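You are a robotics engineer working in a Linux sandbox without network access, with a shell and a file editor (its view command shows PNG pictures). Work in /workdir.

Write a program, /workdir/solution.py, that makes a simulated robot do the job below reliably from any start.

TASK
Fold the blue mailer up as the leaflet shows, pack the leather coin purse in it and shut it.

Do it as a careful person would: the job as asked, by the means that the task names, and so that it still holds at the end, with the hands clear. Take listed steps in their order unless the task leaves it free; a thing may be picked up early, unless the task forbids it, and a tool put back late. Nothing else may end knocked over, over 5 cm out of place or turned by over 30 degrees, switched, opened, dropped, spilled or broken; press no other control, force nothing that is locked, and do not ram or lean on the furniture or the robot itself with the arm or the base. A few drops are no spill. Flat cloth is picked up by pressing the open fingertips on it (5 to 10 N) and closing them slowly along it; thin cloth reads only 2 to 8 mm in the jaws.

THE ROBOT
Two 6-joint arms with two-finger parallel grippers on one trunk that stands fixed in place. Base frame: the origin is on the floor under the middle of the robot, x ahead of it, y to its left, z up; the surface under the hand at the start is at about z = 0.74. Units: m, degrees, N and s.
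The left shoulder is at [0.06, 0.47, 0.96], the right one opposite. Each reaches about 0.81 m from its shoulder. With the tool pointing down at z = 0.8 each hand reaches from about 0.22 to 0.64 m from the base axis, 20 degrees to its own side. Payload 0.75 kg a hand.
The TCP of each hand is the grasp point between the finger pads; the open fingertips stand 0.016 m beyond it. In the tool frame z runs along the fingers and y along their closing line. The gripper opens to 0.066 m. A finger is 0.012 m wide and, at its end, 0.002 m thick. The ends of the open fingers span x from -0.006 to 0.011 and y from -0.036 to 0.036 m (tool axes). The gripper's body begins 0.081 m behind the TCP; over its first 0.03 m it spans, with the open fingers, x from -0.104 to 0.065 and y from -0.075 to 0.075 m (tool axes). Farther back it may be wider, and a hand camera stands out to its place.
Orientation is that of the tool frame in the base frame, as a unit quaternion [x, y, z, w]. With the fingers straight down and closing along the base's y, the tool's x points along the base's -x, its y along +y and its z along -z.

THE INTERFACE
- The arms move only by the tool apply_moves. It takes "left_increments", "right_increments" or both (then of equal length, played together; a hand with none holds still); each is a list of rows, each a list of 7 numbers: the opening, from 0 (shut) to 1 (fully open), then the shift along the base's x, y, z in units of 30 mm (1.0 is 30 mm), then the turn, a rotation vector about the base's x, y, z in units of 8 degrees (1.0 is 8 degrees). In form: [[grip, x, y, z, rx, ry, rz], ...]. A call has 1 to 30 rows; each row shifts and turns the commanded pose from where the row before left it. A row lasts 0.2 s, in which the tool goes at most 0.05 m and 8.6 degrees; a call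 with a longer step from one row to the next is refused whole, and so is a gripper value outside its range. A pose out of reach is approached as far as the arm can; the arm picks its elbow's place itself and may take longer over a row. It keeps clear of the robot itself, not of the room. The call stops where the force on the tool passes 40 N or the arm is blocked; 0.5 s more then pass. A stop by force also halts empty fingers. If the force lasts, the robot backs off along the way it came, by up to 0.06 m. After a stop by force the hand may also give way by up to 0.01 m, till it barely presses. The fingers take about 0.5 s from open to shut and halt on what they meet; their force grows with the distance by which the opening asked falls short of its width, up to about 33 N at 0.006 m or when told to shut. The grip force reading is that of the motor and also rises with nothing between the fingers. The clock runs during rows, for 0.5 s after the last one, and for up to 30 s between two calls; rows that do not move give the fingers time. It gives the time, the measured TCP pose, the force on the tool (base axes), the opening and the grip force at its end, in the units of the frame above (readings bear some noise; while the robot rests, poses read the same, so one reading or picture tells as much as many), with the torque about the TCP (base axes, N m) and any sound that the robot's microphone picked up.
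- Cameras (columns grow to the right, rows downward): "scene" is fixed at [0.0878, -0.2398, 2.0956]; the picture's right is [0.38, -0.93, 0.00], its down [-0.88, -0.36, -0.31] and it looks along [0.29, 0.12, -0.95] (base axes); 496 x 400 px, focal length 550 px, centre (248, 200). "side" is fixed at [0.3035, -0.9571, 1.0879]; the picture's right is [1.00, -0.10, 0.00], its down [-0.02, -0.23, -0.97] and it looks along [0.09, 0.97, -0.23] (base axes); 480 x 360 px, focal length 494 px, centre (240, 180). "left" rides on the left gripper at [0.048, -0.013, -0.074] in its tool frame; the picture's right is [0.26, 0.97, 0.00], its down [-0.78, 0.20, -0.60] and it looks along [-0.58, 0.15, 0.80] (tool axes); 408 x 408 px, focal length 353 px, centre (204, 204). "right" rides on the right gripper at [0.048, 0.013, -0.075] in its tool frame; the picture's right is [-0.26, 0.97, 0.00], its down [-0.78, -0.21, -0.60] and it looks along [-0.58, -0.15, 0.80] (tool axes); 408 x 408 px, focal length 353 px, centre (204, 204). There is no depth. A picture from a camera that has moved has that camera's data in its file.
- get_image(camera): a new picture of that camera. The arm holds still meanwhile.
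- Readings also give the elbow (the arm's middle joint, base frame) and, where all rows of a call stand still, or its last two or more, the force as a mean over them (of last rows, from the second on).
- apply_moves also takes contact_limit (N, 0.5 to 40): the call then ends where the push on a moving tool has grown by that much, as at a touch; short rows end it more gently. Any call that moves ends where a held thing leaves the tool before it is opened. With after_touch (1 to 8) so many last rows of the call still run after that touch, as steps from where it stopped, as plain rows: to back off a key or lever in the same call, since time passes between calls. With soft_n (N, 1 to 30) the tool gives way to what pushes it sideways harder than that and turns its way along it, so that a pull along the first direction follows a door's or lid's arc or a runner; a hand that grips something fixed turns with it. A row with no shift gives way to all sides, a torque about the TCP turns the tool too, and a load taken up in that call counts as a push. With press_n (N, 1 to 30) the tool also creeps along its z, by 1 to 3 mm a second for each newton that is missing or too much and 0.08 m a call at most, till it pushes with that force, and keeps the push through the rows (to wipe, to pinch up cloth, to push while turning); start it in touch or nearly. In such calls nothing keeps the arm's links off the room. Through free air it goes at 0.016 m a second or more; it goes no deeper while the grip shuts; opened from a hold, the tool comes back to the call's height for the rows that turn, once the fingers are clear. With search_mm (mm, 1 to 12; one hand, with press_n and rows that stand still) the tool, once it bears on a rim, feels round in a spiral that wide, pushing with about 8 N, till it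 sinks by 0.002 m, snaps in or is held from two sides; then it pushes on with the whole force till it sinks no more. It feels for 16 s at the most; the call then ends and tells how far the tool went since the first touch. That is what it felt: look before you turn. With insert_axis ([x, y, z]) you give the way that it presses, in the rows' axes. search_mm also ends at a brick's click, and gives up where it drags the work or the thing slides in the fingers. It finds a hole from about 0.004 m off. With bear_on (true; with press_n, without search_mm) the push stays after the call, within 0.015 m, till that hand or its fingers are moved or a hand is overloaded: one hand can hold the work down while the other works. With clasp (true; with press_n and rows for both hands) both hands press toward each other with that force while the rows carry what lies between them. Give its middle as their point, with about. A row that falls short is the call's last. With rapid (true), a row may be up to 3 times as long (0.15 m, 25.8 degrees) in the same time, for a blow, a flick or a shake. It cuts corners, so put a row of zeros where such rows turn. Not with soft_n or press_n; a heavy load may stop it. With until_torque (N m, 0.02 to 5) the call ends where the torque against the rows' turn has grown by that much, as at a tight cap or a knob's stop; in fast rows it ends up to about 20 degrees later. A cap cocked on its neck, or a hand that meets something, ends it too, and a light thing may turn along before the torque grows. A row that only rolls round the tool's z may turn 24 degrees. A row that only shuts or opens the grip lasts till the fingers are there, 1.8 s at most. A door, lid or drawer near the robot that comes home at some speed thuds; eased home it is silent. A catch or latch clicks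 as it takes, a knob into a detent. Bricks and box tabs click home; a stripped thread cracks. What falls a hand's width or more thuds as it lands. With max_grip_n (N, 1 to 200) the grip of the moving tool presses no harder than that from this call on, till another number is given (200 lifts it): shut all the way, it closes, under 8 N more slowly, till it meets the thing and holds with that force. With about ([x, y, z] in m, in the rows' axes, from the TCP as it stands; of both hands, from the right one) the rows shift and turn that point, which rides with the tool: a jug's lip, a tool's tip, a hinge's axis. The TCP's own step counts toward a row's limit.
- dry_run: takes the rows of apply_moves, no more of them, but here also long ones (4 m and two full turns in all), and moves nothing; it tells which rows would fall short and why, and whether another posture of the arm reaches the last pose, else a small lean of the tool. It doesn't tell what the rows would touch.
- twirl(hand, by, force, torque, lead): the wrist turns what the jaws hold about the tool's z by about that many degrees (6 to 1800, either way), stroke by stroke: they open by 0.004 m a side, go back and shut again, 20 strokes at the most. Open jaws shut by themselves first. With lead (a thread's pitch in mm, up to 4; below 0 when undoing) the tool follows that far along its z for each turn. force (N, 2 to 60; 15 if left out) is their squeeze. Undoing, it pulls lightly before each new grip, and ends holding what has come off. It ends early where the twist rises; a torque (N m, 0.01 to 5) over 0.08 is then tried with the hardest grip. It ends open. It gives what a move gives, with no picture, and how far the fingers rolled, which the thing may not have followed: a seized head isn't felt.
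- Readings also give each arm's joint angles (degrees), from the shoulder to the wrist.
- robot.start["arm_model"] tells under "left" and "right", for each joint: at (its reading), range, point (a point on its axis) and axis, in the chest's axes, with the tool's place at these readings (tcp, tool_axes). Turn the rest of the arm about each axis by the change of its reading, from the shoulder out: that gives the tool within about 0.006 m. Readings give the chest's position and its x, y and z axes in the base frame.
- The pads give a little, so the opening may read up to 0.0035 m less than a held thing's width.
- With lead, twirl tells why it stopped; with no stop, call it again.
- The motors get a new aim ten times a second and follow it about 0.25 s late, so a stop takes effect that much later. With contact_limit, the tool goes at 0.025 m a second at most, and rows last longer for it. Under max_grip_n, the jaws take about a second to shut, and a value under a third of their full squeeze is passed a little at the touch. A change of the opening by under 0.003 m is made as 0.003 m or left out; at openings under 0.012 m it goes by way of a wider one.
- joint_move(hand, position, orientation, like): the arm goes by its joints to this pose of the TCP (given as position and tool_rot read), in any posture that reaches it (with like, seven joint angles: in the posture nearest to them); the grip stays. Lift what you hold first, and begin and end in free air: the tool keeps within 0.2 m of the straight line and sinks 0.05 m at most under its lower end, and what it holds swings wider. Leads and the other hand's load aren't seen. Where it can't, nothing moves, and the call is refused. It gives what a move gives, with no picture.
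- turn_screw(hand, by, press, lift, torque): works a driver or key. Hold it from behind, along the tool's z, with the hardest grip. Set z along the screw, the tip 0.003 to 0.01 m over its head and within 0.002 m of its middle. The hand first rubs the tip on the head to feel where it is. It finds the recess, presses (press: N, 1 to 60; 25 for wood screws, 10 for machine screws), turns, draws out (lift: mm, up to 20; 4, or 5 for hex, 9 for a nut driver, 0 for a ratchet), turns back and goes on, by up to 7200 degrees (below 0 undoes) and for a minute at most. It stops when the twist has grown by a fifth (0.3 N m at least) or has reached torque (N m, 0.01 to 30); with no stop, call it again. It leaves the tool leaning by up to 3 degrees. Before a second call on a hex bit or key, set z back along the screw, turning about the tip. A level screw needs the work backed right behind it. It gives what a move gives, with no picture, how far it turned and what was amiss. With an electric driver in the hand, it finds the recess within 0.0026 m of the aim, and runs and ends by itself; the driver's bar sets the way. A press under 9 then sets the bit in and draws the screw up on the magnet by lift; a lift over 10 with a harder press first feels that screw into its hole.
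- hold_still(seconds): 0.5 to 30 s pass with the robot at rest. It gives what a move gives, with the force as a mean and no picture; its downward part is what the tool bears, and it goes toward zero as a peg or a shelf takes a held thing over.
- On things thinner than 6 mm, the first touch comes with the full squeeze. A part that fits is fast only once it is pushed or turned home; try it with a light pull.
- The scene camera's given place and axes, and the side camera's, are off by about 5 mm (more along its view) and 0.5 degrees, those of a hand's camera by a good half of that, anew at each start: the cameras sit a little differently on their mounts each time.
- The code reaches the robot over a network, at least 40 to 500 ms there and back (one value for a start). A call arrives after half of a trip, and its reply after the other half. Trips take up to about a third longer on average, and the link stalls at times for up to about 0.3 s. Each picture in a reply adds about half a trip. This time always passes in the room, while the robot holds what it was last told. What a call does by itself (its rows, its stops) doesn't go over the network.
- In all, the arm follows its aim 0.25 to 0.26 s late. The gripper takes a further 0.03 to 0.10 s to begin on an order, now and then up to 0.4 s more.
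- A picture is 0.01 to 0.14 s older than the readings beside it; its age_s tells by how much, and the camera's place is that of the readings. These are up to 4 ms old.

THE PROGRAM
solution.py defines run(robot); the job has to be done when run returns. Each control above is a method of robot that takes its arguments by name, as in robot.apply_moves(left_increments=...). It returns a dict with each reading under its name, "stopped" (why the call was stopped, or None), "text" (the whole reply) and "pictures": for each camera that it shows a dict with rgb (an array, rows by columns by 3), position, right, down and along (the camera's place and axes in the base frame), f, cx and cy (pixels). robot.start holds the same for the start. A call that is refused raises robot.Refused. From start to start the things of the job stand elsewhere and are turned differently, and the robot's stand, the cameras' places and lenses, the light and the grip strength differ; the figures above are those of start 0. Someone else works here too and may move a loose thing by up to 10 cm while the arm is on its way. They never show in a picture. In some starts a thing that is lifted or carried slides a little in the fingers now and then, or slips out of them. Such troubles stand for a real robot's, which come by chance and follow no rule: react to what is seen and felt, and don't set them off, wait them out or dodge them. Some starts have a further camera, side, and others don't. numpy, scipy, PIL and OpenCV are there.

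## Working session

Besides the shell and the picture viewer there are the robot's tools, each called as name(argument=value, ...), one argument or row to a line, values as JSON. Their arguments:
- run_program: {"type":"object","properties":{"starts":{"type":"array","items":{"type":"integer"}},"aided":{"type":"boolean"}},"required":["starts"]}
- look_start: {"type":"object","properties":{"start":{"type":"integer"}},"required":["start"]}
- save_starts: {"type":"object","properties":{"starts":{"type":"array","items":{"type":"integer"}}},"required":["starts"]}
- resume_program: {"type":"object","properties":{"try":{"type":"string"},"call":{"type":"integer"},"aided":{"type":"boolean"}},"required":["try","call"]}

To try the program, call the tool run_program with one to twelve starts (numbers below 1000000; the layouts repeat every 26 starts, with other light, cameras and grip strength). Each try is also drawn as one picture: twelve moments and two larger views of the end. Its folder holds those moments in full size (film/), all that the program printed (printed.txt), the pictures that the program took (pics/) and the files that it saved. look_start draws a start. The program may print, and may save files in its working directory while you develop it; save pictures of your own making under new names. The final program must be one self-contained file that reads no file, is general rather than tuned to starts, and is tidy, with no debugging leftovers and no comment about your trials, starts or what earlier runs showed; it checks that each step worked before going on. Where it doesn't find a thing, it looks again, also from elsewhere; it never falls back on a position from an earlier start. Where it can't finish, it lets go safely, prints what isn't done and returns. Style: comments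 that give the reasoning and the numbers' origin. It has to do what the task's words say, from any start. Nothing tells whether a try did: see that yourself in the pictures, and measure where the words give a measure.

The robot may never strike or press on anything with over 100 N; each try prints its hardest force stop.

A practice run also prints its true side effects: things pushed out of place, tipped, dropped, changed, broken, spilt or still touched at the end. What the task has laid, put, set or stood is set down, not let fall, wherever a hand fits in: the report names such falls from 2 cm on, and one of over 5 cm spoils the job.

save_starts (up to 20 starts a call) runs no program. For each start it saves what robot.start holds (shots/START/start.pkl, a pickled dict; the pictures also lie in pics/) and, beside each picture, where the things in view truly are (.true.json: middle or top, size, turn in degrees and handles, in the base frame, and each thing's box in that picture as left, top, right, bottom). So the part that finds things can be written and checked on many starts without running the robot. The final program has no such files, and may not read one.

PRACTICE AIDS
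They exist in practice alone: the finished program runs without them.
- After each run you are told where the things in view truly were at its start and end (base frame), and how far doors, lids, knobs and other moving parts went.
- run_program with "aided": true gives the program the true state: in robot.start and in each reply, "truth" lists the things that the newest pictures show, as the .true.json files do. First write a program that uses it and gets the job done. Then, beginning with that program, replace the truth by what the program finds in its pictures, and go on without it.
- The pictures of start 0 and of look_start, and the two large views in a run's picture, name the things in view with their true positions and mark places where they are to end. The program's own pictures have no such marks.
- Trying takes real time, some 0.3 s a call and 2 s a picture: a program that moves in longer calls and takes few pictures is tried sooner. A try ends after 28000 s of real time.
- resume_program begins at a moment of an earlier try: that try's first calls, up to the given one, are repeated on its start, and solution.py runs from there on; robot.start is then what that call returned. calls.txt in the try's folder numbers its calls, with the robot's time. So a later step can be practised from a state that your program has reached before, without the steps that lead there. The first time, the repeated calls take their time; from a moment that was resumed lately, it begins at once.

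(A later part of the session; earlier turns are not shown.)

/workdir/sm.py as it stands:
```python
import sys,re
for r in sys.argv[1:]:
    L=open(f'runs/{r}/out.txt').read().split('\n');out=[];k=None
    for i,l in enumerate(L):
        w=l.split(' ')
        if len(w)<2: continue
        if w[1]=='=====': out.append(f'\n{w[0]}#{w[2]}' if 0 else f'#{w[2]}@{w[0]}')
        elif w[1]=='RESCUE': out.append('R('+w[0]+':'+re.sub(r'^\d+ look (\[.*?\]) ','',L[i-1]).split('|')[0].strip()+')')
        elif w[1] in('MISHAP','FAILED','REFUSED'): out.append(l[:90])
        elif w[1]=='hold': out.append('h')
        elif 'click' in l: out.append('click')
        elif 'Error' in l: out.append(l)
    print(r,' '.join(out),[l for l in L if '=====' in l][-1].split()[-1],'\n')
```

run_program(
  starts=[2,4,15,16,19,22,23,24,25],
  aided=true,
)

```text
start 2: the program ran to its end; ended at 1170 s after 492 calls; force stops 0; side effects: none; picture: runs/069_start2/film.png
truly, at the start (base frame, m): blue mailer middle [0.253, 0.078, 0.741], turned -114.0 degrees; leather coin purse middle [0.406, -0.181, 0.752], turned -93.0 degrees; blue mailer inside top [0.256, 0.077, 0.742], turned -114.0 degrees; blue mailer left outer wall middle [0.297, 0.18, 0.741], turned to -0.0 degrees (shut 90.0, open 0.0); blue mailer left wall top middle [0.308, 0.204, 0.741], turned to -0.0 degrees (shut 90.0, open 0.0); blue mailer left inner wall middle [0.318, 0.228, 0.741], turned to 0.0 degrees (shut 90.0, open 0.0); blue mailer left back ear middle [0.363, 0.146, 0.741], turned to 0.0 degrees (shut 90.0, open 0.0); blue mailer left front ear middle [0.228, 0.205, 0.741], turned to -0.0 degrees (shut 90.0, open 0.0); blue mailer right back ear middle [0.278, -0.048, 0.741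], turned to 0.0 degrees (shut 90.0, open 0.0); blue mailer right inner wall middle [0.187, -0.071, 0.741], turned to 0.0 degrees (shut 90.0, open 0.0); blue mailer back wall middle [0.322, 0.048, 0.741], turned to -0.0 degrees (shut 90.0, open 0.0); blue mailer right wall top middle [0.198, -0.048, 0.741], turned to -0.0 degrees (shut 90.0, open 0.0); blue mailer right lid wing middle [0.353, -0.068, 0.741], turned to 0.0 degrees (shut 90.0, open 0.0); blue mailer right outer wall middle [0.208, -0.023, 0.741], turned to -0.0 degrees (shut 90.0, open 0.0); blue mailer left lid wing middle [0.428, 0.105, 0.741], turned to 0.0 degrees (shut 90.0, open 0.0); blue mailer front wall middle [0.184, 0.108, 0.741], turned to 0.0 degrees (shut 90.0, open 0.0)
truly, at the end (base frame, m): blue mailer middle [0.417, -0.001, 0.741], turned -85.0 degrees; leather coin purse middle [0.418, 0.004, 0.754], turned -85.0 degrees; blue mailer inside top [0.421, -0.001, 0.742], turned -85.0 degrees; blue mailer left wall top middle [0.41, 0.083, 0.789], turned to 85.9 degrees (shut 90.0, open 0.0); blue mailer left front ear middle [0.38, 0.08, 0.764], turned to 89.4 degrees (shut 90.0, open 0.0); blue mailer left outer wall middle [0.41, 0.086, 0.765], turned to 89.4 degrees (shut 90.0, open 0.0); blue mailer right wall top middle [0.424, -0.086, 0.788], turned to 95.6 degrees (shut 90.0, open 0.0); blue mailer left inner wall middle [0.41, 0.079, 0.766], turned to 93.2 degrees (shut 90.0, open 0.0); blue mailer right front ear middle [0.395, -0.088, 0.764], turned to 89.4 degrees (shut 90.0, open 0.0); blue mailer left lid wing middle [0.41, 0.074, 0.77], turned to 93.4 degrees (shut 90.0, open 0.0); blue mailer left back ear middle [0.439, 0.085, 0.763], turned to 89.4 degrees (shut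 90.0, open 0.0); blue mailer right outer wall middle [0.425, -0.088, 0.765], turned to 89.5 degrees (shut 90.0, open 0.0); blue mailer right inner wall middle [0.424, -0.082, 0.765], turned to 83.5 degrees (shut 90.0, open 0.0); blue mailer right lid wing middle [0.423, -0.077, 0.77], turned to 93.7 degrees (shut 90.0, open 0.0); blue mailer right back ear middle [0.453, -0.083, 0.763], turned to 89.4 degrees (shut 90.0, open 0.0); blue mailer lid middle [0.418, -0.001, 0.787], turned to 91.4 degrees (shut 90.0, open 0.0)
truly, parts that move: blue mailer left outer wall turns from 90 (shut) to 0 (open) degrees: -0 at the start, -0 to 90.6 on the way, 89.4 at the end; blue mailer left wall top turns from 90 (shut) to 0 (open) degrees: -0 at the start, -0.6 to 99.9 on the way, 85.9 at the end; blue mailer left inner wall turns from 90 (shut) to 0 (open) degrees: 0 at the start, -0.5 to 108.4 on the way, 93.2 at the end; blue mailer left back ear turns from 90 (shut) to 0 (open) degrees: 0 at the start, -10.9 to 147.4 on the way, 89.4 at the end; blue mailer left front ear turns from 90 (shut) to 0 (open) degrees: -0 at the start, -11.2 to 143 on the way, 89.4 at the end; blue mailer right back ear turns from 90 (shut) to 0 (open) degrees: 0 at the start, -10.9 to 145 on the way, 89.4 at the end; blue mailer right inner wall turns from 90 (shut) to 0 (open) degrees: 0 at the start, 0 to 108 on the way, 83.5 at the end; blue mailer back wall turns from 90 (shut) to 0 (open) degrees: -0 at the start, -0 to 91.6 on the way, 89.3 at the end

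start 4: the program ran to its end; ended at 1085 s after 499 calls; force stops 0; side effects: none; picture: runs/069_start4/film.png
truly, at the start (base frame, m): blue mailer middle [0.264, 0.137, 0.741], turned -106.0 degrees; leather coin purse middle [0.351, -0.083, 0.752], turned 165.0 degrees; blue mailer inside top [0.267, 0.136, 0.742], turned -106.0 degrees; blue mailer right lid wing middle [0.383, 0.006, 0.741], turned to 0.0 degrees (shut 90.0, open 0.0); blue mailer right back ear middle [0.306, 0.015, 0.741], turned to 0.0 degrees (shut 90.0, open 0.0); blue mailer right inner wall middle [0.219, -0.02, 0.741], turned to 0.0 degrees (shut 90.0, open 0.0); blue mailer right wall top middle [0.226, 0.005, 0.741], turned to 0.0 degrees (shut 90.0, open 0.0); blue mailer left inner wall middle [0.308, 0.295, 0.741], turned to 0.0 degrees (shut 90.0, open 0.0); blue mailer right outer wall middle [0.233, 0.03, 0.741], turned to -0.0 degrees (shut 90.0, open 0.0); blue mailer left wall top middle [0.301, 0.27, 0.741], turned to -0.0 degrees (shut 90.0, open 0.0); blue mailer left outer wall middle [0.294, 0.244, 0.741], turned to -0.0 degrees (shut 90.0, open 0.0); blue mailer lid middle [0.407, 0.097, 0.741], turned to -0.0 degrees (shut 90.0, open 0.0); blue mailer left back ear middle [0.363, 0.219, 0.741], turned to 0.0 degrees (shut 90.0, open 0.0); blue mailer back wall middle [0.336, 0.117, 0.741], turned to -0.0 degrees (shut 90.0, open 0.0); blue mailer tuck flap middle [0.474, 0.078, 0.741], turned to -0.0 degrees (shut 90.0, open 0.0); blue mailer left front ear middle [0.222, 0.259, 0.741], turned to -0.0 degrees (shut 90.0, open 0.0)
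truly, at the end (base frame, m): blue mailer middle [0.404, 0.001, 0.741], turned -88.0 degrees; leather coin purse middle [0.404, 0.003, 0.754], turned 91.0 degrees; blue mailer inside top [0.408, 0.001, 0.742], turned -88.0 degrees; blue mailer left wall top middle [0.401, 0.085, 0.789], turned to 94.6 degrees (shut 90.0, open 0.0); blue mailer right wall top middle [0.406, -0.084, 0.788], turned to 95.4 degrees (shut 90.0, open 0.0); blue mailer left front ear middle [0.371, 0.084, 0.764], turned to 89.4 degrees (shut 90.0, open 0.0); blue mailer right front ear middle [0.377, -0.085, 0.764], turned to 89.4 degrees (shut 90.0, open 0.0); blue mailer left outer wall middle [0.401, 0.088, 0.765], turned to 89.4 degrees (shut 90.0, open 0.0); blue mailer right outer wall middle [0.406, -0.087, 0.765], turned to 89.4 degrees (shut 90.0, open 0.0); blue mailer left inner wall middle [0.401, 0.082, 0.765], turned to 84.5 degrees (shut 90.0, open 0.0); blue mailer left lid wing middle [0.401, 0.076, 0.77], turned to 96.2 degrees (shut 90.0, open 0.0); blue mailer right inner wall middle [0.406, -0.08, 0.765], turned to 83.7 degrees (shut 90.0, open 0.0); blue mailer right lid wing middle [0.406, -0.075, 0.77], turned to 93.8 degrees (shut 90.0, open 0.0); blue mailer left back ear middle [0.43, 0.086, 0.763], turned to 89.4 degrees (shut 90.0, open 0.0); blue mailer right back ear middle [0.435, -0.083, 0.763], turned to 89.4 degrees (shut 90.0, open 0.0); blue mailer lid middle [0.404, 0.001, 0.787], turned to 91.4 degrees (shut 90.0, open 0.0)
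truly, parts that move: blue mailer right lid wing turns from 90 (shut) to 0 (open) degrees: 0 at the start, -10.8 to 158.9 on the way, 93.8 at the end; blue mailer right back ear turns from 90 (shut) to 0 (open) degrees: 0 at the start, -11.6 to 148.1 on the way, 89.4 at the end; blue mailer right inner wall turns from 90 (shut) to 0 (open) degrees: 0 at the start, 0 to 110.2 on the way, 83.7 at the end; blue mailer right wall top turns from 90 (shut) to 0 (open) degrees: 0 at the start, -0.1 to 101.3 on the way, 95.4 at the end; blue mailer left inner wall turns from 90 (shut) to 0 (open) degrees: 0 at the start, -1.5 to 110.2 on the way, 84.5 at the end; blue mailer right outer wall turns from 90 (shut) to 0 (open) degrees: -0 at the start, -0.1 to 90.9 on the way, 89.4 at the end; blue mailer left wall top turns from 90 (shut) to 0 (open) degrees: -0 at the start, -0.1 to 97.4 on the way, 94.6 at the end; blue mailer left outer wall turns from 90 (shut) to 0 (open) degrees: -0 at the start, -0.1 to 90.7 on the way, 89.4 at the end

start 15: the program ran to its end; ended at 1357 s after 619 calls; force stops 1, the hardest at 40 N; side effects: none; picture: runs/069_start15/film.png
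truly, at the start (base frame, m): blue mailer middle [0.32, -0.02, 0.741], turned -35.0 degrees; leather coin purse middle [0.449, -0.276, 0.752], turned 31.0 degrees; blue mailer inside top [0.323, -0.016, 0.742], turned -35.0 degrees; blue mailer back wall middle [0.364, 0.042, 0.741], turned to -0.0 degrees (shut 90.0, open 0.0); blue mailer left back ear middle [0.276, 0.102, 0.741], turned to 0.0 degrees (shut 90.0, open 0.0); blue mailer lid middle [0.406, 0.102, 0.741], turned to -0.0 degrees (shut 90.0, open 0.0); blue mailer left lid wing middle [0.33, 0.158, 0.741], turned to 0.0 degrees (shut 90.0, open 0.0); blue mailer left outer wall middle [0.23, 0.045, 0.741], turned to -0.0 degrees (shut 90.0, open 0.0); blue mailer tuck flap middle [0.447, 0.159, 0.741], turned to -0.0 degrees (shut 90.0, open 0.0); blue mailer left wall top middle [0.208, 0.06, 0.741], turned to 0.0 degrees (shut 90.0, open 0.0); blue mailer right lid wing middle [0.484, 0.048, 0.741], turned to 0.0 degrees (shut 90.0, open 0.0); blue mailer right back ear middle [0.449, -0.021, 0.741], turned to 0.0 degrees (shut 90.0, open 0.0); blue mailer left inner wall middle [0.187, 0.075, 0.741], turned to 0.0 degrees (shut 90.0, open 0.0); blue mailer front wall middle [0.277, -0.081, 0.741], turned to 0.0 degrees (shut 90.0, open 0.0); blue mailer left front ear middle [0.191, -0.018, 0.741], turned to -0.0 degrees (shut 90.0, open 0.0); blue mailer right outer wall middle [0.411, -0.084, 0.741], turned to -0.0 degrees (shut 90.0, open 0.0)
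truly, at the end (base frame, m): blue mailer middle [0.404, 0.003, 0.741], turned -84.0 degrees; leather coin purse middle [0.407, 0.009, 0.754], turned 95.0 degrees; blue mailer inside top [0.408, 0.003, 0.742], turned -84.0 degrees; blue mailer left wall top middle [0.396, 0.087, 0.789], turned to 83.9 degrees (shut 90.0, open 0.0); blue mailer right wall top middle [0.413, -0.081, 0.789], turned to 94.0 degrees (shut 90.0, open 0.0); blue mailer left front ear middle [0.367, 0.084, 0.764], turned to 89.4 degrees (shut 90.0, open 0.0); blue mailer right front ear middle [0.383, -0.084, 0.764], turned to 89.4 degrees (shut 90.0, open 0.0); blue mailer left outer wall middle [0.396, 0.09, 0.765], turned to 89.4 degrees (shut 90.0, open 0.0); blue mailer left inner wall middle [0.396, 0.084, 0.766], turned to 95.2 degrees (shut 90.0, open 0.0); blue mailer left lid wing middle [0.397, 0.078, 0.77], turned to 96.1 degrees (shut 90.0, open 0.0); blue mailer right outer wall middle [0.413, -0.084, 0.765], turned to 89.4 degrees (shut 90.0, open 0.0); blue mailer right inner wall middle [0.412, -0.078, 0.765], turned to 85.1 degrees (shut 90.0, open 0.0); blue mailer left back ear middle [0.425, 0.09, 0.763], turned to 89.4 degrees (shut 90.0, open 0.0); blue mailer right lid wing middle [0.411, -0.073, 0.77], turned to 93.8 degrees (shut 90.0, open 0.0); blue mailer right back ear middle [0.441, -0.078, 0.763], turned to 89.4 degrees (shut 90.0, open 0.0); blue mailer lid middle [0.405, 0.003, 0.787], turned to 91.4 degrees (shut 90.0, open 0.0)
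truly, parts that move: blue mailer back wall turns from 90 (shut) to 0 (open) degrees: -0 at the start, -0 to 91.6 on the way, 89.5 at the end; blue mailer left back ear turns from 90 (shut) to 0 (open) degrees: 0 at the start, -7.8 to 147.5 on the way, 89.4 at the end; blue mailer lid turns from 90 (shut) to 0 (open) degrees: -0 at the start, -55.7 to 91.5 on the way, 91.4 at the end; blue mailer left lid wing turns from 90 (shut) to 0 (open) degrees: 0 at the start, -0.9 to 160.7 on the way, 96.1 at the end; blue mailer left outer wall turns from 90 (shut) to 0 (open) degrees: -0 at the start, -0 to 91.7 on the way, 89.4 at the end; blue mailer tuck flap turns from 90 (shut) to 0 (open) degrees: -0 at the start, -0 to 128.1 on the way, 88.1 at the end; blue mailer left wall top turns from 90 (shut) to 0 (open) degrees: 0 at the start, -0.1 to 90.5 on the way, 83.9 at the end; blue mailer right lid wing turns from 90 (shut) to 0 (open) degrees: 0 at the start, -16.8 to 159.3 on the way, 93.8 at the end
While getting the right wall up: the move was stopped in row 3 (right hand): the force on the tool passed its limit at 40 N (the readings are from after the stop); the commanded pose is now the measured one

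start 16: the program ran to its end; ended at 1062 s after 489 calls; force stops 0; side effects: none; picture: runs/069_start16/film.png
truly, at the start (base frame, m): blue mailer middle [0.262, 0.115, 0.741], turned -86.0 degrees; leather coin purse middle [0.414, -0.101, 0.752], turned -91.0 degrees; blue mailer inside top [0.266, 0.115, 0.742], turned -86.0 degrees; blue mailer left lid wing middle [0.406, 0.218, 0.741], turned to 0.0 degrees (shut 90.0, open 0.0); blue mailer left back ear middle [0.328, 0.225, 0.741], turned to 0.0 degrees (shut 90.0, open 0.0); blue mailer lid middle [0.41, 0.124, 0.741], turned to -0.0 degrees (shut 90.0, open 0.0); blue mailer tuck flap middle [0.48, 0.128, 0.741], turned to -0.0 degrees (shut 90.0, open 0.0); blue mailer back wall middle [0.337, 0.12, 0.741], turned to -0.0 degrees (shut 90.0, open 0.0); blue mailer left outer wall middle [0.255, 0.226, 0.741], turned to -0.0 degrees (shut 90.0, open 0.0); blue mailer left wall top middle [0.253, 0.252, 0.741], turned to 0.0 degrees (shut 90.0, open 0.0); blue mailer left inner wall middle [0.251, 0.278, 0.741], turned to 0.0 degrees (shut 90.0, open 0.0); blue mailer right inner wall middle [0.272, -0.048, 0.741], turned to 0.0 degrees (shut 90.0, open 0.0); blue mailer right wall top middle [0.27, -0.023, 0.741], turned to -0.0 degrees (shut 90.0, open 0.0); blue mailer right outer wall middle [0.269, 0.004, 0.741], turned to -0.0 degrees (shut 90.0, open 0.0); blue mailer right back ear middle [0.342, 0.013, 0.741], turned to 0.0 degrees (shut 90.0, open 0.0); blue mailer right lid wing middle [0.418, 0.03, 0.741], turned to 0.0 degrees (shut 90.0, open 0.0)
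truly, at the end (base frame, m): blue mailer middle [0.418, 0.005, 0.741], turned -87.0 degrees; leather coin purse middle [0.418, 0.001, 0.754], turned -87.0 degrees; blue mailer inside top [0.422, 0.005, 0.742], turned -87.0 degrees; blue mailer left wall top middle [0.413, 0.089, 0.789], turned to 88.8 degrees (shut 90.0, open 0.0); blue mailer right wall top middle [0.423, -0.079, 0.789], turned to 95.0 degrees (shut 90.0, open 0.0); blue mailer left front ear middle [0.383, 0.087, 0.764], turned to 89.4 degrees (shut 90.0, open 0.0); blue mailer left outer wall middle [0.413, 0.092, 0.765], turned to 89.4 degrees (shut 90.0, open 0.0); blue mailer right front ear middle [0.394, -0.081, 0.764], turned to 89.4 degrees (shut 90.0, open 0.0); blue mailer left inner wall middle [0.413, 0.086, 0.766], turned to 90.3 degrees (shut 90.0, open 0.0); blue mailer left lid wing middle [0.413, 0.08, 0.77], turned to 95.8 degrees (shut 90.0, open 0.0); blue mailer right outer wall middle [0.423, -0.082, 0.765], turned to 89.4 degrees (shut 90.0, open 0.0); blue mailer right inner wall middle [0.423, -0.076, 0.765], turned to 84.1 degrees (shut 90.0, open 0.0); blue mailer left back ear middle [0.442, 0.091, 0.763], turned to 89.4 degrees (shut 90.0, open 0.0); blue mailer right lid wing middle [0.422, -0.07, 0.77], turned to 96.2 degrees (shut 90.0, open 0.0); blue mailer right back ear middle [0.452, -0.078, 0.763], turned to 89.4 degrees (shut 90.0, open 0.0); blue mailer lid middle [0.418, 0.005, 0.787], turned to 91.4 degrees (shut 90.0, open 0.0)
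truly, parts that move: blue mailer left lid wing turns from 90 (shut) to 0 (open) degrees: 0 at the start, -0.2 to 160.1 on the way, 95.8 at the end; blue mailer left back ear turns from 90 (shut) to 0 (open) degrees: 0 at the start, -11.1 to 145.8 on the way, 89.4 at the end; blue mailer lid turns from 90 (shut) to 0 (open) degrees: -0 at the start, -58.2 to 91.5 on the way, 91.4 at the end; blue mailer tuck flap turns from 90 (shut) to 0 (open) degrees: -0 at the start, -0 to 127.3 on the way, 88.1 at the end; blue mailer back wall turns from 90 (shut) to 0 (open) degrees: -0 at the start, -0 to 91.6 on the way, 89.4 at the end; blue mailer left outer wall turns from 90 (shut) to 0 (open) degrees: -0 at the start, -0 to 90.6 on the way, 89.4 at the end; blue mailer left wall top turns from 90 (shut) to 0 (open) degrees: 0 at the start, -0.2 to 100.7 on the way, 88.8 at the end; blue mailer left inner wall turns from 90 (shut) to 0 (open) degrees: 0 at the start, -1.2 to 110.2 on the way, 90.3 at the end

start 19: the program ran to its end; ended at 1328 s after 520 calls; force stops 0; side effects: none; picture: runs/069_start19/film.png
truly, at the start (base frame, m): blue mailer middle [0.339, 0.137, 0.741], turned -112.0 degrees; leather coin purse middle [0.385, -0.12, 0.752], turned 37.0 degrees; blue mailer inside top [0.343, 0.135, 0.742], turned -112.0 degrees; blue mailer left outer wall middle [0.381, 0.239, 0.741], turned to -0.0 degrees (shut 90.0, open 0.0); blue mailer left front ear middle [0.311, 0.263, 0.741], turned to -0.0 degrees (shut 90.0, open 0.0); blue mailer left wall top middle [0.391, 0.264, 0.741], turned to -0.0 degrees (shut 90.0, open 0.0); blue mailer left inner wall middle [0.401, 0.288, 0.741], turned to 0.0 degrees (shut 90.0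, open 0.0); blue mailer right inner wall middle [0.278, -0.015, 0.741], turned to 0.0 degrees (shut 90.0, open 0.0); blue mailer front wall middle [0.27, 0.165, 0.741], turned to 0.0 degrees (shut 90.0, open 0.0); blue mailer left back ear middle [0.448, 0.207, 0.741], turned to 0.0 degrees (shut 90.0, open 0.0); blue mailer right wall top middle [0.287, 0.009, 0.741], turned to 0.0 degrees (shut 90.0, open 0.0); blue mailer right outer wall middle [0.297, 0.034, 0.741], turned to -0.0 degrees (shut 90.0, open 0.0); blue mailer back wall middle [0.409, 0.108, 0.741], turned to -0.0 degrees (shut 90.0, open 0.0); blue mailer right back ear middle [0.367, 0.011, 0.741], turned to 0.0 degrees (shut 90.0, open 0.0); blue mailer right front ear middle [0.231, 0.066, 0.741], turned to -0.0 degrees (shut 90.0, open 0.0); blue mailer left lid wing middle [0.514, 0.167, 0.741], turned to 0.0 degrees (shut 90.0, open 0.0)
truly, at the end (base frame, m): blue mailer middle [0.396, 0.003, 0.741], turned -86.0 degrees; leather coin purse middle [0.397, -0.002, 0.754], turned 93.0 degrees; blue mailer inside top [0.4, 0.004, 0.742], turned -86.0 degrees; blue mailer left wall top middle [0.39, 0.088, 0.789], turned to 86.8 degrees (shut 90.0, open 0.0); blue mailer right wall top middle [0.402, -0.081, 0.789], turned to 91.5 degrees (shut 90.0, open 0.0); blue mailer left front ear middle [0.361, 0.086, 0.764], turned to 89.4 degrees (shut 90.0, open 0.0); blue mailer left outer wall middle [0.39, 0.091, 0.765], turned to 89.4 degrees (shut 90.0, open 0.0); blue mailer right front ear middle [0.372, -0.083, 0.764], turned to 89.4 degrees (shut 90.0, open 0.0); blue mailer left inner wall middle [0.39, 0.084, 0.766], turned to 92.3 degrees (shut 90.0, open 0.0); blue mailer left lid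 wing middle [0.39, 0.079, 0.77], turned to 95.0 degrees (shut 90.0, open 0.0); blue mailer right outer wall middle [0.402, -0.084, 0.765], turned to 89.4 degrees (shut 90.0, open 0.0); blue mailer right inner wall middle [0.401, -0.078, 0.766], turned to 87.6 degrees (shut 90.0, open 0.0); blue mailer left back ear middle [0.419, 0.09, 0.763], turned to 89.4 degrees (shut 90.0, open 0.0); blue mailer right lid wing middle [0.401, -0.073, 0.769], turned to 93.6 degrees (shut 90.0, open 0.0); blue mailer right back ear middle [0.43, -0.079, 0.763], turned to 89.4 degrees (shut 90.0, open 0.0); blue mailer lid middle [0.396, 0.003, 0.787], turned to 91.4 degrees (shut 90.0, open 0.0)
truly, parts that move: blue mailer left outer wall turns from 90 (shut) to 0 (open) degrees: -0 at the start, -0 to 90.7 on the way, 89.4 at the end; blue mailer left front ear turns from 90 (shut) to 0 (open) degrees: -0 at the start, -11 to 150.7 on the way, 89.4 at the end; blue mailer left wall top turns from 90 (shut) to 0 (open) degrees: -0 at the start, -0.1 to 100.8 on the way, 86.8 at the end; blue mailer left inner wall turns from 90 (shut) to 0 (open) degrees: 0 at the start, -1.5 to 109.3 on the way, 92.3 at the end; blue mailer right inner wall turns from 90 (shut) to 0 (open) degrees: 0 at the start, 0 to 108.3 on the way, 87.6 at the end; blue mailer front wall turns from 90 (shut) to 0 (open) degrees: 0 at the start, 0 to 143.6 on the way, 89.4 at the end; blue mailer left back ear turns from 90 (shut) to 0 (open) degrees: 0 at the start, -11.7 to 150.2 on the way, 89.4 at the end; blue mailer right wall top turns from 90 (shut) to 0 (open) degrees: 0 at the start, -0.2 to 101.4 on the way, 91.5 at the end

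start 22: the program ran to its end; ended at 1108 s after 501 calls; force stops 0; side effects: none; picture: runs/069_start22/film.png
truly, at the start (base frame, m): blue mailer middle [0.364, 0.147, 0.741], turned -110.0 degrees; leather coin purse middle [0.52, -0.135, 0.752], turned 56.0 degrees; blue mailer inside top [0.367, 0.145, 0.742], turned -110.0 degrees; blue mailer left inner wall middle [0.419, 0.3, 0.741], turned to 0.0 degrees (shut 90.0, open 0.0); blue mailer left wall top middle [0.41, 0.276, 0.741], turned to -0.0 degrees (shut 90.0, open 0.0); blue mailer left outer wall middle [0.401, 0.251, 0.741], turned to -0.0 degrees (shut 90.0, open 0.0); blue mailer left front ear middle [0.33, 0.271, 0.741], turned to -0.0 degrees (shut 90.0, open 0.0); blue mailer left back ear middle [0.469, 0.221, 0.741], turned to 0.0 degrees (shut 90.0, open 0.0); blue mailer front wall middle [0.293, 0.172, 0.741], turned to 0.0 degrees (shut 90.0, open 0.0); blue mailer left lid wing middle [0.537, 0.184, 0.741], turned to 0.0 degrees (shut 90.0, open 0.0); blue mailer back wall middle [0.434, 0.121, 0.741], turned to -0.0 degrees (shut 90.0, open 0.0); blue mailer lid middle [0.503, 0.096, 0.741], turned to -0.0 degrees (shut 90.0, open 0.0); blue mailer right outer wall middle [0.326, 0.042, 0.741], turned to -0.0 degrees (shut 90.0, open 0.0); blue mailer right front ear middle [0.258, 0.072, 0.741], turned to -0.0 degrees (shut 90.0, open 0.0); blue mailer right back ear middle [0.397, 0.022, 0.741], turned to 0.0 degrees (shut 90.0, open 0.0); blue mailer tuck flap middle [0.569, 0.072, 0.741], turned to -0.0 degrees (shut 90.0, open 0.0)
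truly, at the end (base frame, m): blue mailer middle [0.41, 0.005, 0.741], turned -87.0 degrees; leather coin purse middle [0.411, 0.004, 0.754], turned 92.0 degrees; blue mailer inside top [0.414, 0.005, 0.742], turned -87.0 degrees; blue mailer left wall top middle [0.406, 0.09, 0.789], turned to 85.6 degrees (shut 90.0, open 0.0); blue mailer right wall top middle [0.415, -0.079, 0.789], turned to 94.8 degrees (shut 90.0, open 0.0); blue mailer left front ear middle [0.376, 0.088, 0.764], turned to 89.4 degrees (shut 90.0, open 0.0); blue mailer right front ear middle [0.385, -0.081, 0.764], turned to 89.4 degrees (shut 90.0, open 0.0); blue mailer left outer wall middle [0.406, 0.092, 0.765], turned to 89.4 degrees (shut 90.0, open 0.0); blue mailer left inner wall middle [0.406, 0.086, 0.766], turned to 93.5 degrees (shut 90.0, open 0.0); blue mailer left lid wing middle [0.406, 0.082, 0.769], turned to 91.5 degrees (shut 90.0, open 0.0); blue mailer right outer wall middle [0.415, -0.082, 0.765], turned to 89.4 degrees (shut 90.0, open 0.0); blue mailer right inner wall middle [0.415, -0.076, 0.765], turned to 84.3 degrees (shut 90.0, open 0.0); blue mailer right lid wing middle [0.414, -0.072, 0.769], turned to 90.7 degrees (shut 90.0, open 0.0); blue mailer left back ear middle [0.435, 0.091, 0.763], turned to 89.4 degrees (shut 90.0, open 0.0); blue mailer right back ear middle [0.444, -0.077, 0.763], turned to 89.4 degrees (shut 90.0, open 0.0); blue mailer lid middle [0.411, 0.005, 0.787], turned to 91.4 degrees (shut 90.0, open 0.0)
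truly, parts that move: blue mailer left inner wall turns from 90 (shut) to 0 (open) degrees: 0 at the start, -0.2 to 108.3 on the way, 93.5 at the end; blue mailer left wall top turns from 90 (shut) to 0 (open) degrees: -0 at the start, -0.1 to 98.6 on the way, 85.6 at the end; blue mailer left outer wall turns from 90 (shut) to 0 (open) degrees: -0 at the start, -0 to 90.9 on the way, 89.4 at the end; blue mailer left front ear turns from 90 (shut) to 0 (open) degrees: -0 at the start, -11.6 to 149.5 on the way, 89.4 at the end; blue mailer left back ear turns from 90 (shut) to 0 (open) degrees: 0 at the start, -11.6 to 150 on the way, 89.4 at the end; blue mailer front wall turns from 90 (shut) to 0 (open) degrees: 0 at the start, 0 to 143.8 on the way, 89.4 at the end; blue mailer left lid wing turns from 90 (shut) to 0 (open) degrees: 0 at the start, -0.1 to 158.1 on the way, 91.5 at the end; blue mailer back wall turns from 90 (shut) to 0 (open) degrees: -0 at the start, -0 to 91.6 on the way, 89.8 at the end

start 23: the program ran to its end; ended at 1058 s after 481 calls; force stops 0; side effects: none; picture: runs/069_start23/film.png
truly, at the start (base frame, m): blue mailer middle [0.348, 0.063, 0.741], turned -48.0 degrees; leather coin purse middle [0.449, -0.341, 0.752], turned 106.0 degrees; blue mailer inside top [0.351, 0.066, 0.742], turned -48.0 degrees; blue mailer front wall middle [0.292, 0.014, 0.741], turned to 0.0 degrees (shut 90.0, open 0.0); blue mailer left front ear middle [0.222, 0.094, 0.741], turned to -0.0 degrees (shut 90.0, open 0.0); blue mailer right front ear middle [0.363, -0.065, 0.741], turned to -0.0 degrees (shut 90.0, open 0.0); blue mailer left outer wall middle [0.274, 0.146, 0.741], turned to -0.0 degrees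 (shut 90.0, open 0.0); blue mailer left wall top middle [0.256, 0.166, 0.741], turned to -0.0 degrees (shut 90.0, open 0.0); blue mailer right inner wall middle [0.456, -0.059, 0.741], turned to 0.0 degrees (shut 90.0, open 0.0); blue mailer left inner wall middle [0.239, 0.186, 0.741], turned to 0.0 degrees (shut 90.0, open 0.0); blue mailer right wall top middle [0.439, -0.04, 0.741], turned to -0.0 degrees (shut 90.0, open 0.0); blue mailer back wall middle [0.404, 0.113, 0.741], turned to -0.0 degrees (shut 90.0, open 0.0); blue mailer left back ear middle [0.332, 0.191, 0.741], turned to 0.0 degrees (shut 90.0, open 0.0); blue mailer right outer wall middle [0.421, -0.02, 0.741], turned to -0.0 degrees (shut 90.0, open 0.0); blue mailer right back ear middle [0.473, 0.032, 0.741], turned to 0.0 degrees (shut 90.0, open 0.0); blue mailer lid middle [0.459, 0.162, 0.741], turned to -0.0 degrees (shut 90.0, open 0.0)
truly, at the end (base frame, m): blue mailer middle [0.407, -0.004, 0.741], turned -84.0 degrees; leather coin purse middle [0.412, 0.0, 0.754], turned 96.0 degrees; blue mailer inside top [0.411, -0.003, 0.742], turned -84.0 degrees; blue mailer left wall top middle [0.399, 0.081, 0.789], turned to 95.0 degrees (shut 90.0, open 0.0); blue mailer left front ear middle [0.37, 0.078, 0.764], turned to 89.4 degrees (shut 90.0, open 0.0); blue mailer right wall top middle [0.416, -0.088, 0.789], turned to 95.0 degrees (shut 90.0, open 0.0); blue mailer left outer wall middle [0.399, 0.083, 0.765], turned to 89.4 degrees (shut 90.0, open 0.0); blue mailer right front ear middle [0.386, -0.09, 0.764], turned to 89.4 degrees (shut 90.0, open 0.0); blue mailer left inner wall middle [0.4, 0.077, 0.765], turned to 84.1 degrees (shut 90.0, open 0.0); blue mailer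 left lid wing middle [0.4, 0.072, 0.77], turned to 95.8 degrees (shut 90.0, open 0.0); blue mailer right outer wall middle [0.416, -0.09, 0.765], turned to 89.4 degrees (shut 90.0, open 0.0); blue mailer left back ear middle [0.428, 0.083, 0.763], turned to 89.4 degrees (shut 90.0, open 0.0); blue mailer right inner wall middle [0.415, -0.084, 0.765], turned to 84.1 degrees (shut 90.0, open 0.0); blue mailer right lid wing middle [0.415, -0.08, 0.769], turned to 92.9 degrees (shut 90.0, open 0.0); blue mailer right back ear middle [0.444, -0.085, 0.763], turned to 89.4 degrees (shut 90.0, open 0.0); blue mailer lid middle [0.408, -0.003, 0.787], turned to 91.4 degrees (shut 90.0, open 0.0)
truly, parts that move: blue mailer front wall turns from 90 (shut) to 0 (open) degrees: 0 at the start, 0 to 143.9 on the way, 89.5 at the end; blue mailer left front ear turns from 90 (shut) to 0 (open) degrees: -0 at the start, -11.7 to 147.4 on the way, 89.4 at the end; blue mailer right front ear turns from 90 (shut) to 0 (open) degrees: -0 at the start, -11.7 to 144.1 on the way, 89.4 at the end; blue mailer left outer wall turns from 90 (shut) to 0 (open) degrees: -0 at the start, -0 to 90.5 on the way, 89.4 at the end; blue mailer left wall top turns from 90 (shut) to 0 (open) degrees: -0 at the start, -0.2 to 100.8 on the way, 95 at the end; blue mailer right inner wall turns from 90 (shut) to 0 (open) degrees: 0 at the start, 0 to 109.3 on the way, 84.1 at the end; blue mailer left inner wall turns from 90 (shut) to 0 (open) degrees: 0 at the start, -1.5 to 109.4 on the way, 84.1 at the end; blue mailer right wall top turns from 90 (shut) to 0 (open) degrees: -0 at the start, -0.1 to 101.3 on the way, 95 at the end

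start 24: the program ran to its end; ended at 1193 s after 498 calls; force stops 0; side effects: none; picture: runs/069_start24/film.png
truly, at the start (base frame, m): blue mailer middle [0.294, 0.042, 0.741], turned -118.0 degrees; leather coin purse middle [0.389, -0.223, 0.752], turned 115.0 degrees; blue mailer inside top [0.298, 0.04, 0.742], turned -118.0 degrees; blue mailer left outer wall middle [0.346, 0.14, 0.741], turned to -0.0 degrees (shut 90.0, open 0.0); blue mailer left wall top middle [0.358, 0.164, 0.741], turned to -0.0 degrees (shut 90.0, open 0.0); blue mailer left front ear middle [0.279, 0.17, 0.741], turned to -0.0 degrees (shut 90.0, open 0.0); blue mailer left inner wall middle [0.37, 0.187, 0.741], turned to 0.0 degrees (shut 90.0, open 0.0); blue mailer left back ear middle [0.409, 0.102, 0.741], turned to 0.0 degrees (shut 90.0, open 0.0); blue mailer front wall middle [0.228, 0.077, 0.741], turned to 0.0 degrees (shut 90.0, open 0.0); blue mailer back wall middle [0.361, 0.007, 0.741], turned to -0.0 degrees (shut 90.0, open 0.0); blue mailer right back ear middle [0.31, -0.086, 0.741], turned to 0.0 degrees (shut 90.0, open 0.0); blue mailer right lid wing middle [0.384, -0.111, 0.741], turned to 0.0 degrees (shut 90.0, open 0.0); blue mailer left lid wing middle [0.471, 0.056, 0.741], turned to 0.0 degrees (shut 90.0, open 0.0); blue mailer right wall top middle [0.231, -0.08, 0.741], turned to -0.0 degrees (shut 90.0, open 0.0); blue mailer right inner wall middle [0.219, -0.103, 0.741], turned to 0.0 degrees (shut 90.0, open 0.0); blue mailer right outer wall middle [0.243, -0.056, 0.741], turned to -0.0 degrees (shut 90.0, open 0.0)
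truly, at the end (base frame, m): blue mailer middle [0.393, 0.003, 0.741], turned -85.0 degrees; leather coin purse middle [0.395, 0.004, 0.754], turned 93.0 degrees; blue mailer inside top [0.397, 0.004, 0.742], turned -85.0 degrees; blue mailer left wall top middle [0.386, 0.087, 0.789], turned to 93.3 degrees (shut 90.0, open 0.0); blue mailer right wall top middle [0.4, -0.081, 0.789], turned to 90.7 degrees (shut 90.0, open 0.0); blue mailer left front ear middle [0.357, 0.085, 0.764], turned to 89.4 degrees (shut 90.0, open 0.0); blue mailer left outer wall middle [0.386, 0.09, 0.765], turned to 89.4 degrees (shut 90.0, open 0.0); blue mailer left inner wall middle [0.387, 0.084, 0.765], turned to 85.8 degrees (shut 90.0, open 0.0); blue mailer left lid wing middle [0.387, 0.078, 0.77], turned to 96.1 degrees (shut 90.0, open 0.0); blue mailer right outer wall middle [0.4, -0.084, 0.765], turned to 89.4 degrees (shut 90.0, open 0.0); blue mailer left back ear middle [0.415, 0.09, 0.763], turned to 89.4 degrees (shut 90.0, open 0.0); blue mailer right inner wall middle [0.4, -0.078, 0.766], turned to 88.5 degrees (shut 90.0, open 0.0); blue mailer right lid wing middle [0.399, -0.073, 0.77], turned to 94.2 degrees (shut 90.0, open 0.0); blue mailer right back ear middle [0.429, -0.079, 0.763], turned to 89.4 degrees (shut 90.0, open 0.0); blue mailer lid middle [0.394, 0.003, 0.787], turned to 91.4 degrees (shut 90.0, open 0.0); blue mailer front wall middle [0.342, -0.001, 0.765], turned to 89.5 degrees (shut 90.0, open 0.0)
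truly, parts that move: blue mailer left outer wall turns from 90 (shut) to 0 (open) degrees: -0 at the start, -0 to 90.5 on the way, 89.4 at the end; blue mailer left wall top turns from 90 (shut) to 0 (open) degrees: -0 at the start, -0.2 to 99.4 on the way, 93.3 at the end; blue mailer left front ear turns from 90 (shut) to 0 (open) degrees: -0 at the start, -9.4 to 150.1 on the way, 89.4 at the end; blue mailer left inner wall turns from 90 (shut) to 0 (open) degrees: 0 at the start, -1.5 to 107.2 on the way, 85.8 at the end; blue mailer left back ear turns from 90 (shut) to 0 (open) degrees: 0 at the start, -11.5 to 147.3 on the way, 89.4 at the end; blue mailer front wall turns from 90 (shut) to 0 (open) degrees: 0 at the start, 0 to 142.8 on the way, 89.5 at the end; blue mailer back wall turns from 90 (shut) to 0 (open) degrees: -0 at the start, -0 to 91.6 on the way, 89.3 at the end; blue mailer right back ear turns from 90 (shut) to 0 (open) degrees: 0 at the start, -11.5 to 153 on the way, 89.4 at the end

start 25: the program ran to its end; ended at 1106 s after 503 calls; force stops 0; side effects: none; picture: runs/069_start25/film.png
truly, at the start (base frame, m): blue mailer middle [0.414, 0.159, 0.741], turned -134.0 degrees; leather coin purse middle [0.464, -0.171, 0.752], turned 128.0 degrees; blue mailer inside top [0.417, 0.156, 0.742], turned -134.0 degrees; blue mailer front wall middle [0.36, 0.211, 0.741], turned to 0.0 degrees (shut 90.0, open 0.0); blue mailer right front ear middle [0.287, 0.135, 0.741], turned to -0.0 degrees (shut 90.0, open 0.0); blue mailer left front ear middle [0.436, 0.286, 0.741], turned to -0.0 degrees (shut 90.0, open 0.0); blue mailer right outer wall middle [0.336, 0.08, 0.741], turned to -0.0 degrees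 (shut 90.0, open 0.0); blue mailer left outer wall middle [0.491, 0.238, 0.741], turned to -0.0 degrees (shut 90.0, open 0.0); blue mailer right wall top middle [0.317, 0.061, 0.741], turned to -0.0 degrees (shut 90.0, open 0.0); blue mailer left wall top middle [0.51, 0.257, 0.741], turned to -0.0 degrees (shut 90.0, open 0.0); blue mailer back wall middle [0.467, 0.106, 0.741], turned to -0.0 degrees (shut 90.0, open 0.0); blue mailer right inner wall middle [0.299, 0.042, 0.741], turned to 0.0 degrees (shut 90.0, open 0.0); blue mailer left inner wall middle [0.528, 0.275, 0.741], turned to 0.0 degrees (shut 90.0, open 0.0); blue mailer right back ear middle [0.392, 0.031, 0.741], turned to 0.0 degrees (shut 90.0, open 0.0); blue mailer left back ear middle [0.54, 0.183, 0.741], turned to 0.0 degrees (shut 90.0, open 0.0); blue mailer lid middle [0.52, 0.055, 0.741], turned to -0.0 degrees (shut 90.0, open 0.0)
truly, at the end (base frame, m): blue mailer middle [0.406, 0.008, 0.741], turned -85.0 degrees; leather coin purse middle [0.406, 0.004, 0.754], turned 94.0 degrees; blue mailer inside top [0.41, 0.008, 0.742], turned -85.0 degrees; blue mailer left wall top middle [0.399, 0.092, 0.789], turned to 87.6 degrees (shut 90.0, open 0.0); blue mailer right wall top middle [0.412, -0.076, 0.789], turned to 84.7 degrees (shut 90.0, open 0.0); blue mailer left front ear middle [0.37, 0.09, 0.764], turned to 89.4 degrees (shut 90.0, open 0.0); blue mailer left outer wall middle [0.399, 0.095, 0.765], turned to 89.4 degrees (shut 90.0, open 0.0); blue mailer right front ear middle [0.383, -0.079, 0.764], turned to 89.4 degrees (shut 90.0, open 0.0); blue mailer left inner wall middle [0.399, 0.089, 0.766], turned to 91.5 degrees (shut 90.0, open 0.0); blue mailer left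 lid wing middle [0.399, 0.084, 0.77], turned to 94.2 degrees (shut 90.0, open 0.0); blue mailer right outer wall middle [0.412, -0.079, 0.765], turned to 89.4 degrees (shut 90.0, open 0.0); blue mailer right inner wall middle [0.412, -0.073, 0.766], turned to 94.3 degrees (shut 90.0, open 0.0); blue mailer left back ear middle [0.428, 0.094, 0.763], turned to 89.4 degrees (shut 90.0, open 0.0); blue mailer right lid wing middle [0.411, -0.068, 0.77], turned to 95.8 degrees (shut 90.0, open 0.0); blue mailer right back ear middle [0.441, -0.074, 0.763], turned to 89.4 degrees (shut 90.0, open 0.0); blue mailer lid middle [0.406, 0.008, 0.787], turned to 91.4 degrees (shut 90.0, open 0.0)
truly, parts that move: blue mailer front wall turns from 90 (shut) to 0 (open) degrees: 0 at the start, 0 to 144.9 on the way, 89.4 at the end; blue mailer right front ear turns from 90 (shut) to 0 (open) degrees: -0 at the start, -13.7 to 146.8 on the way, 89.4 at the end; blue mailer left front ear turns from 90 (shut) to 0 (open) degrees: -0 at the start, -13.7 to 141.3 on the way, 89.4 at the end; blue mailer right outer wall turns from 90 (shut) to 0 (open) degrees: -0 at the start, -0.1 to 90.5 on the way, 89.4 at the end; blue mailer left outer wall turns from 90 (shut) to 0 (open) degrees: -0 at the start, -0 to 90.5 on the way, 89.4 at the end; blue mailer right wall top turns from 90 (shut) to 0 (open) degrees: -0 at the start, -0.1 to 101.3 on the way, 84.7 at the end; blue mailer left wall top turns from 90 (shut) to 0 (open) degrees: -0 at the start, -0.1 to 100.5 on the way, 87.6 at the end; blue mailer back wall turns from 90 (shut) to 0 (open) degrees: -0 at the start, -0 to 91.6 on the way, 89.7 at the end
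```

```bash
cd /workdir && python3 sm.py 069_start{2,4,15,16,19,22,23,24,25}
```

```text
069_start2 #0@55 #1@79 h #2@113 h #3@130 h #4@164 h #5@184 h #6@200 h #7@230 h #8@260 h #9@286 h #10@312 h click #11@341 h click #12@370 h #13@391 h #14@410 h #15@429 h #16@449 #17@470 h #END@492 t=1169 

069_start4 #0@54 #1@73 h #2@107 h #3@124 h #4@158 h #5@178 h #6@194 h #7@224 h #8@254 h #9@280 h #10@306 h click #11@335 h click #12@364 h #13@385 h #14@404 h #15@423 h #16@443 h #17@477 h #END@499 t=1085 

069_start15 #0@52 #1@71 h #2@105 h #3@122 h #4@155 h #5@175 h #6@191 h #7@221 h #8@251 h #9@277 h 294 MISHAP the move was stopped in row 3 (right hand): the force on the tool passed its li h #10@330 h h h h h click #11@462 h click #12@497 h #13@518 h #14@537 h #15@556 h #16@576 #17@597 h #END@619 t=1355 

069_start16 #0@54 #1@73 h #2@107 h #3@124 h #4@158 h #5@178 h #6@194 h #7@224 h #8@254 h #9@280 h #10@306 h click #11@338 h click #12@367 h #13@388 h #14@407 h #15@426 h #16@446 #17@467 h #END@489 t=1061 

069_start19 #0@57 #1@76 h h #2@135 h #3@152 h #4@186 h #5@206 h #6@222 h #7@252 h #8@282 h #9@308 h #10@334 h click #11@363 h click #12@398 h #13@419 h #14@438 h #15@457 h #16@477 #17@498 h #END@520 t=1326 

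069_start22 #0@57 #1@76 h #2@110 h #3@127 h #4@170 h #5@190 h #6@206 h #7@236 h #8@266 h #9@292 h #10@318 h click #11@347 h click #12@379 h #13@400 h #14@419 h #15@438 h #16@458 #17@479 h #END@501 t=1108 

069_start23 #0@56 #1@59 h #2@102 h #3@119 h #4@153 h #5@173 h #6@189 h #7@219 h #8@249 h #9@275 h #10@301 h click #11@330 h click #12@359 h #13@380 h #14@399 h #15@418 h #16@438 #17@459 h #END@481 t=1058 

069_start24 #0@55 #1@79 h #2@113 h #3@130 h #4@164 h #5@184 h #6@200 h #7@230 h #8@260 h #9@286 h #10@312 h click #11@341 h click #12@376 h #13@397 h #14@416 h #15@435 h #16@455 #17@476 h #END@498 t=1191 

069_start25 #0@52 #1@77 h #2@121 h #3@138 h #4@172 h #5@192 h #6@208 h #7@238 h #8@268 h #9@294 h #10@320 h click #11@349 h click #12@381 h #13@402 h #14@421 h #15@440 h #16@460 #17@481 h #END@503 t=1105 
```

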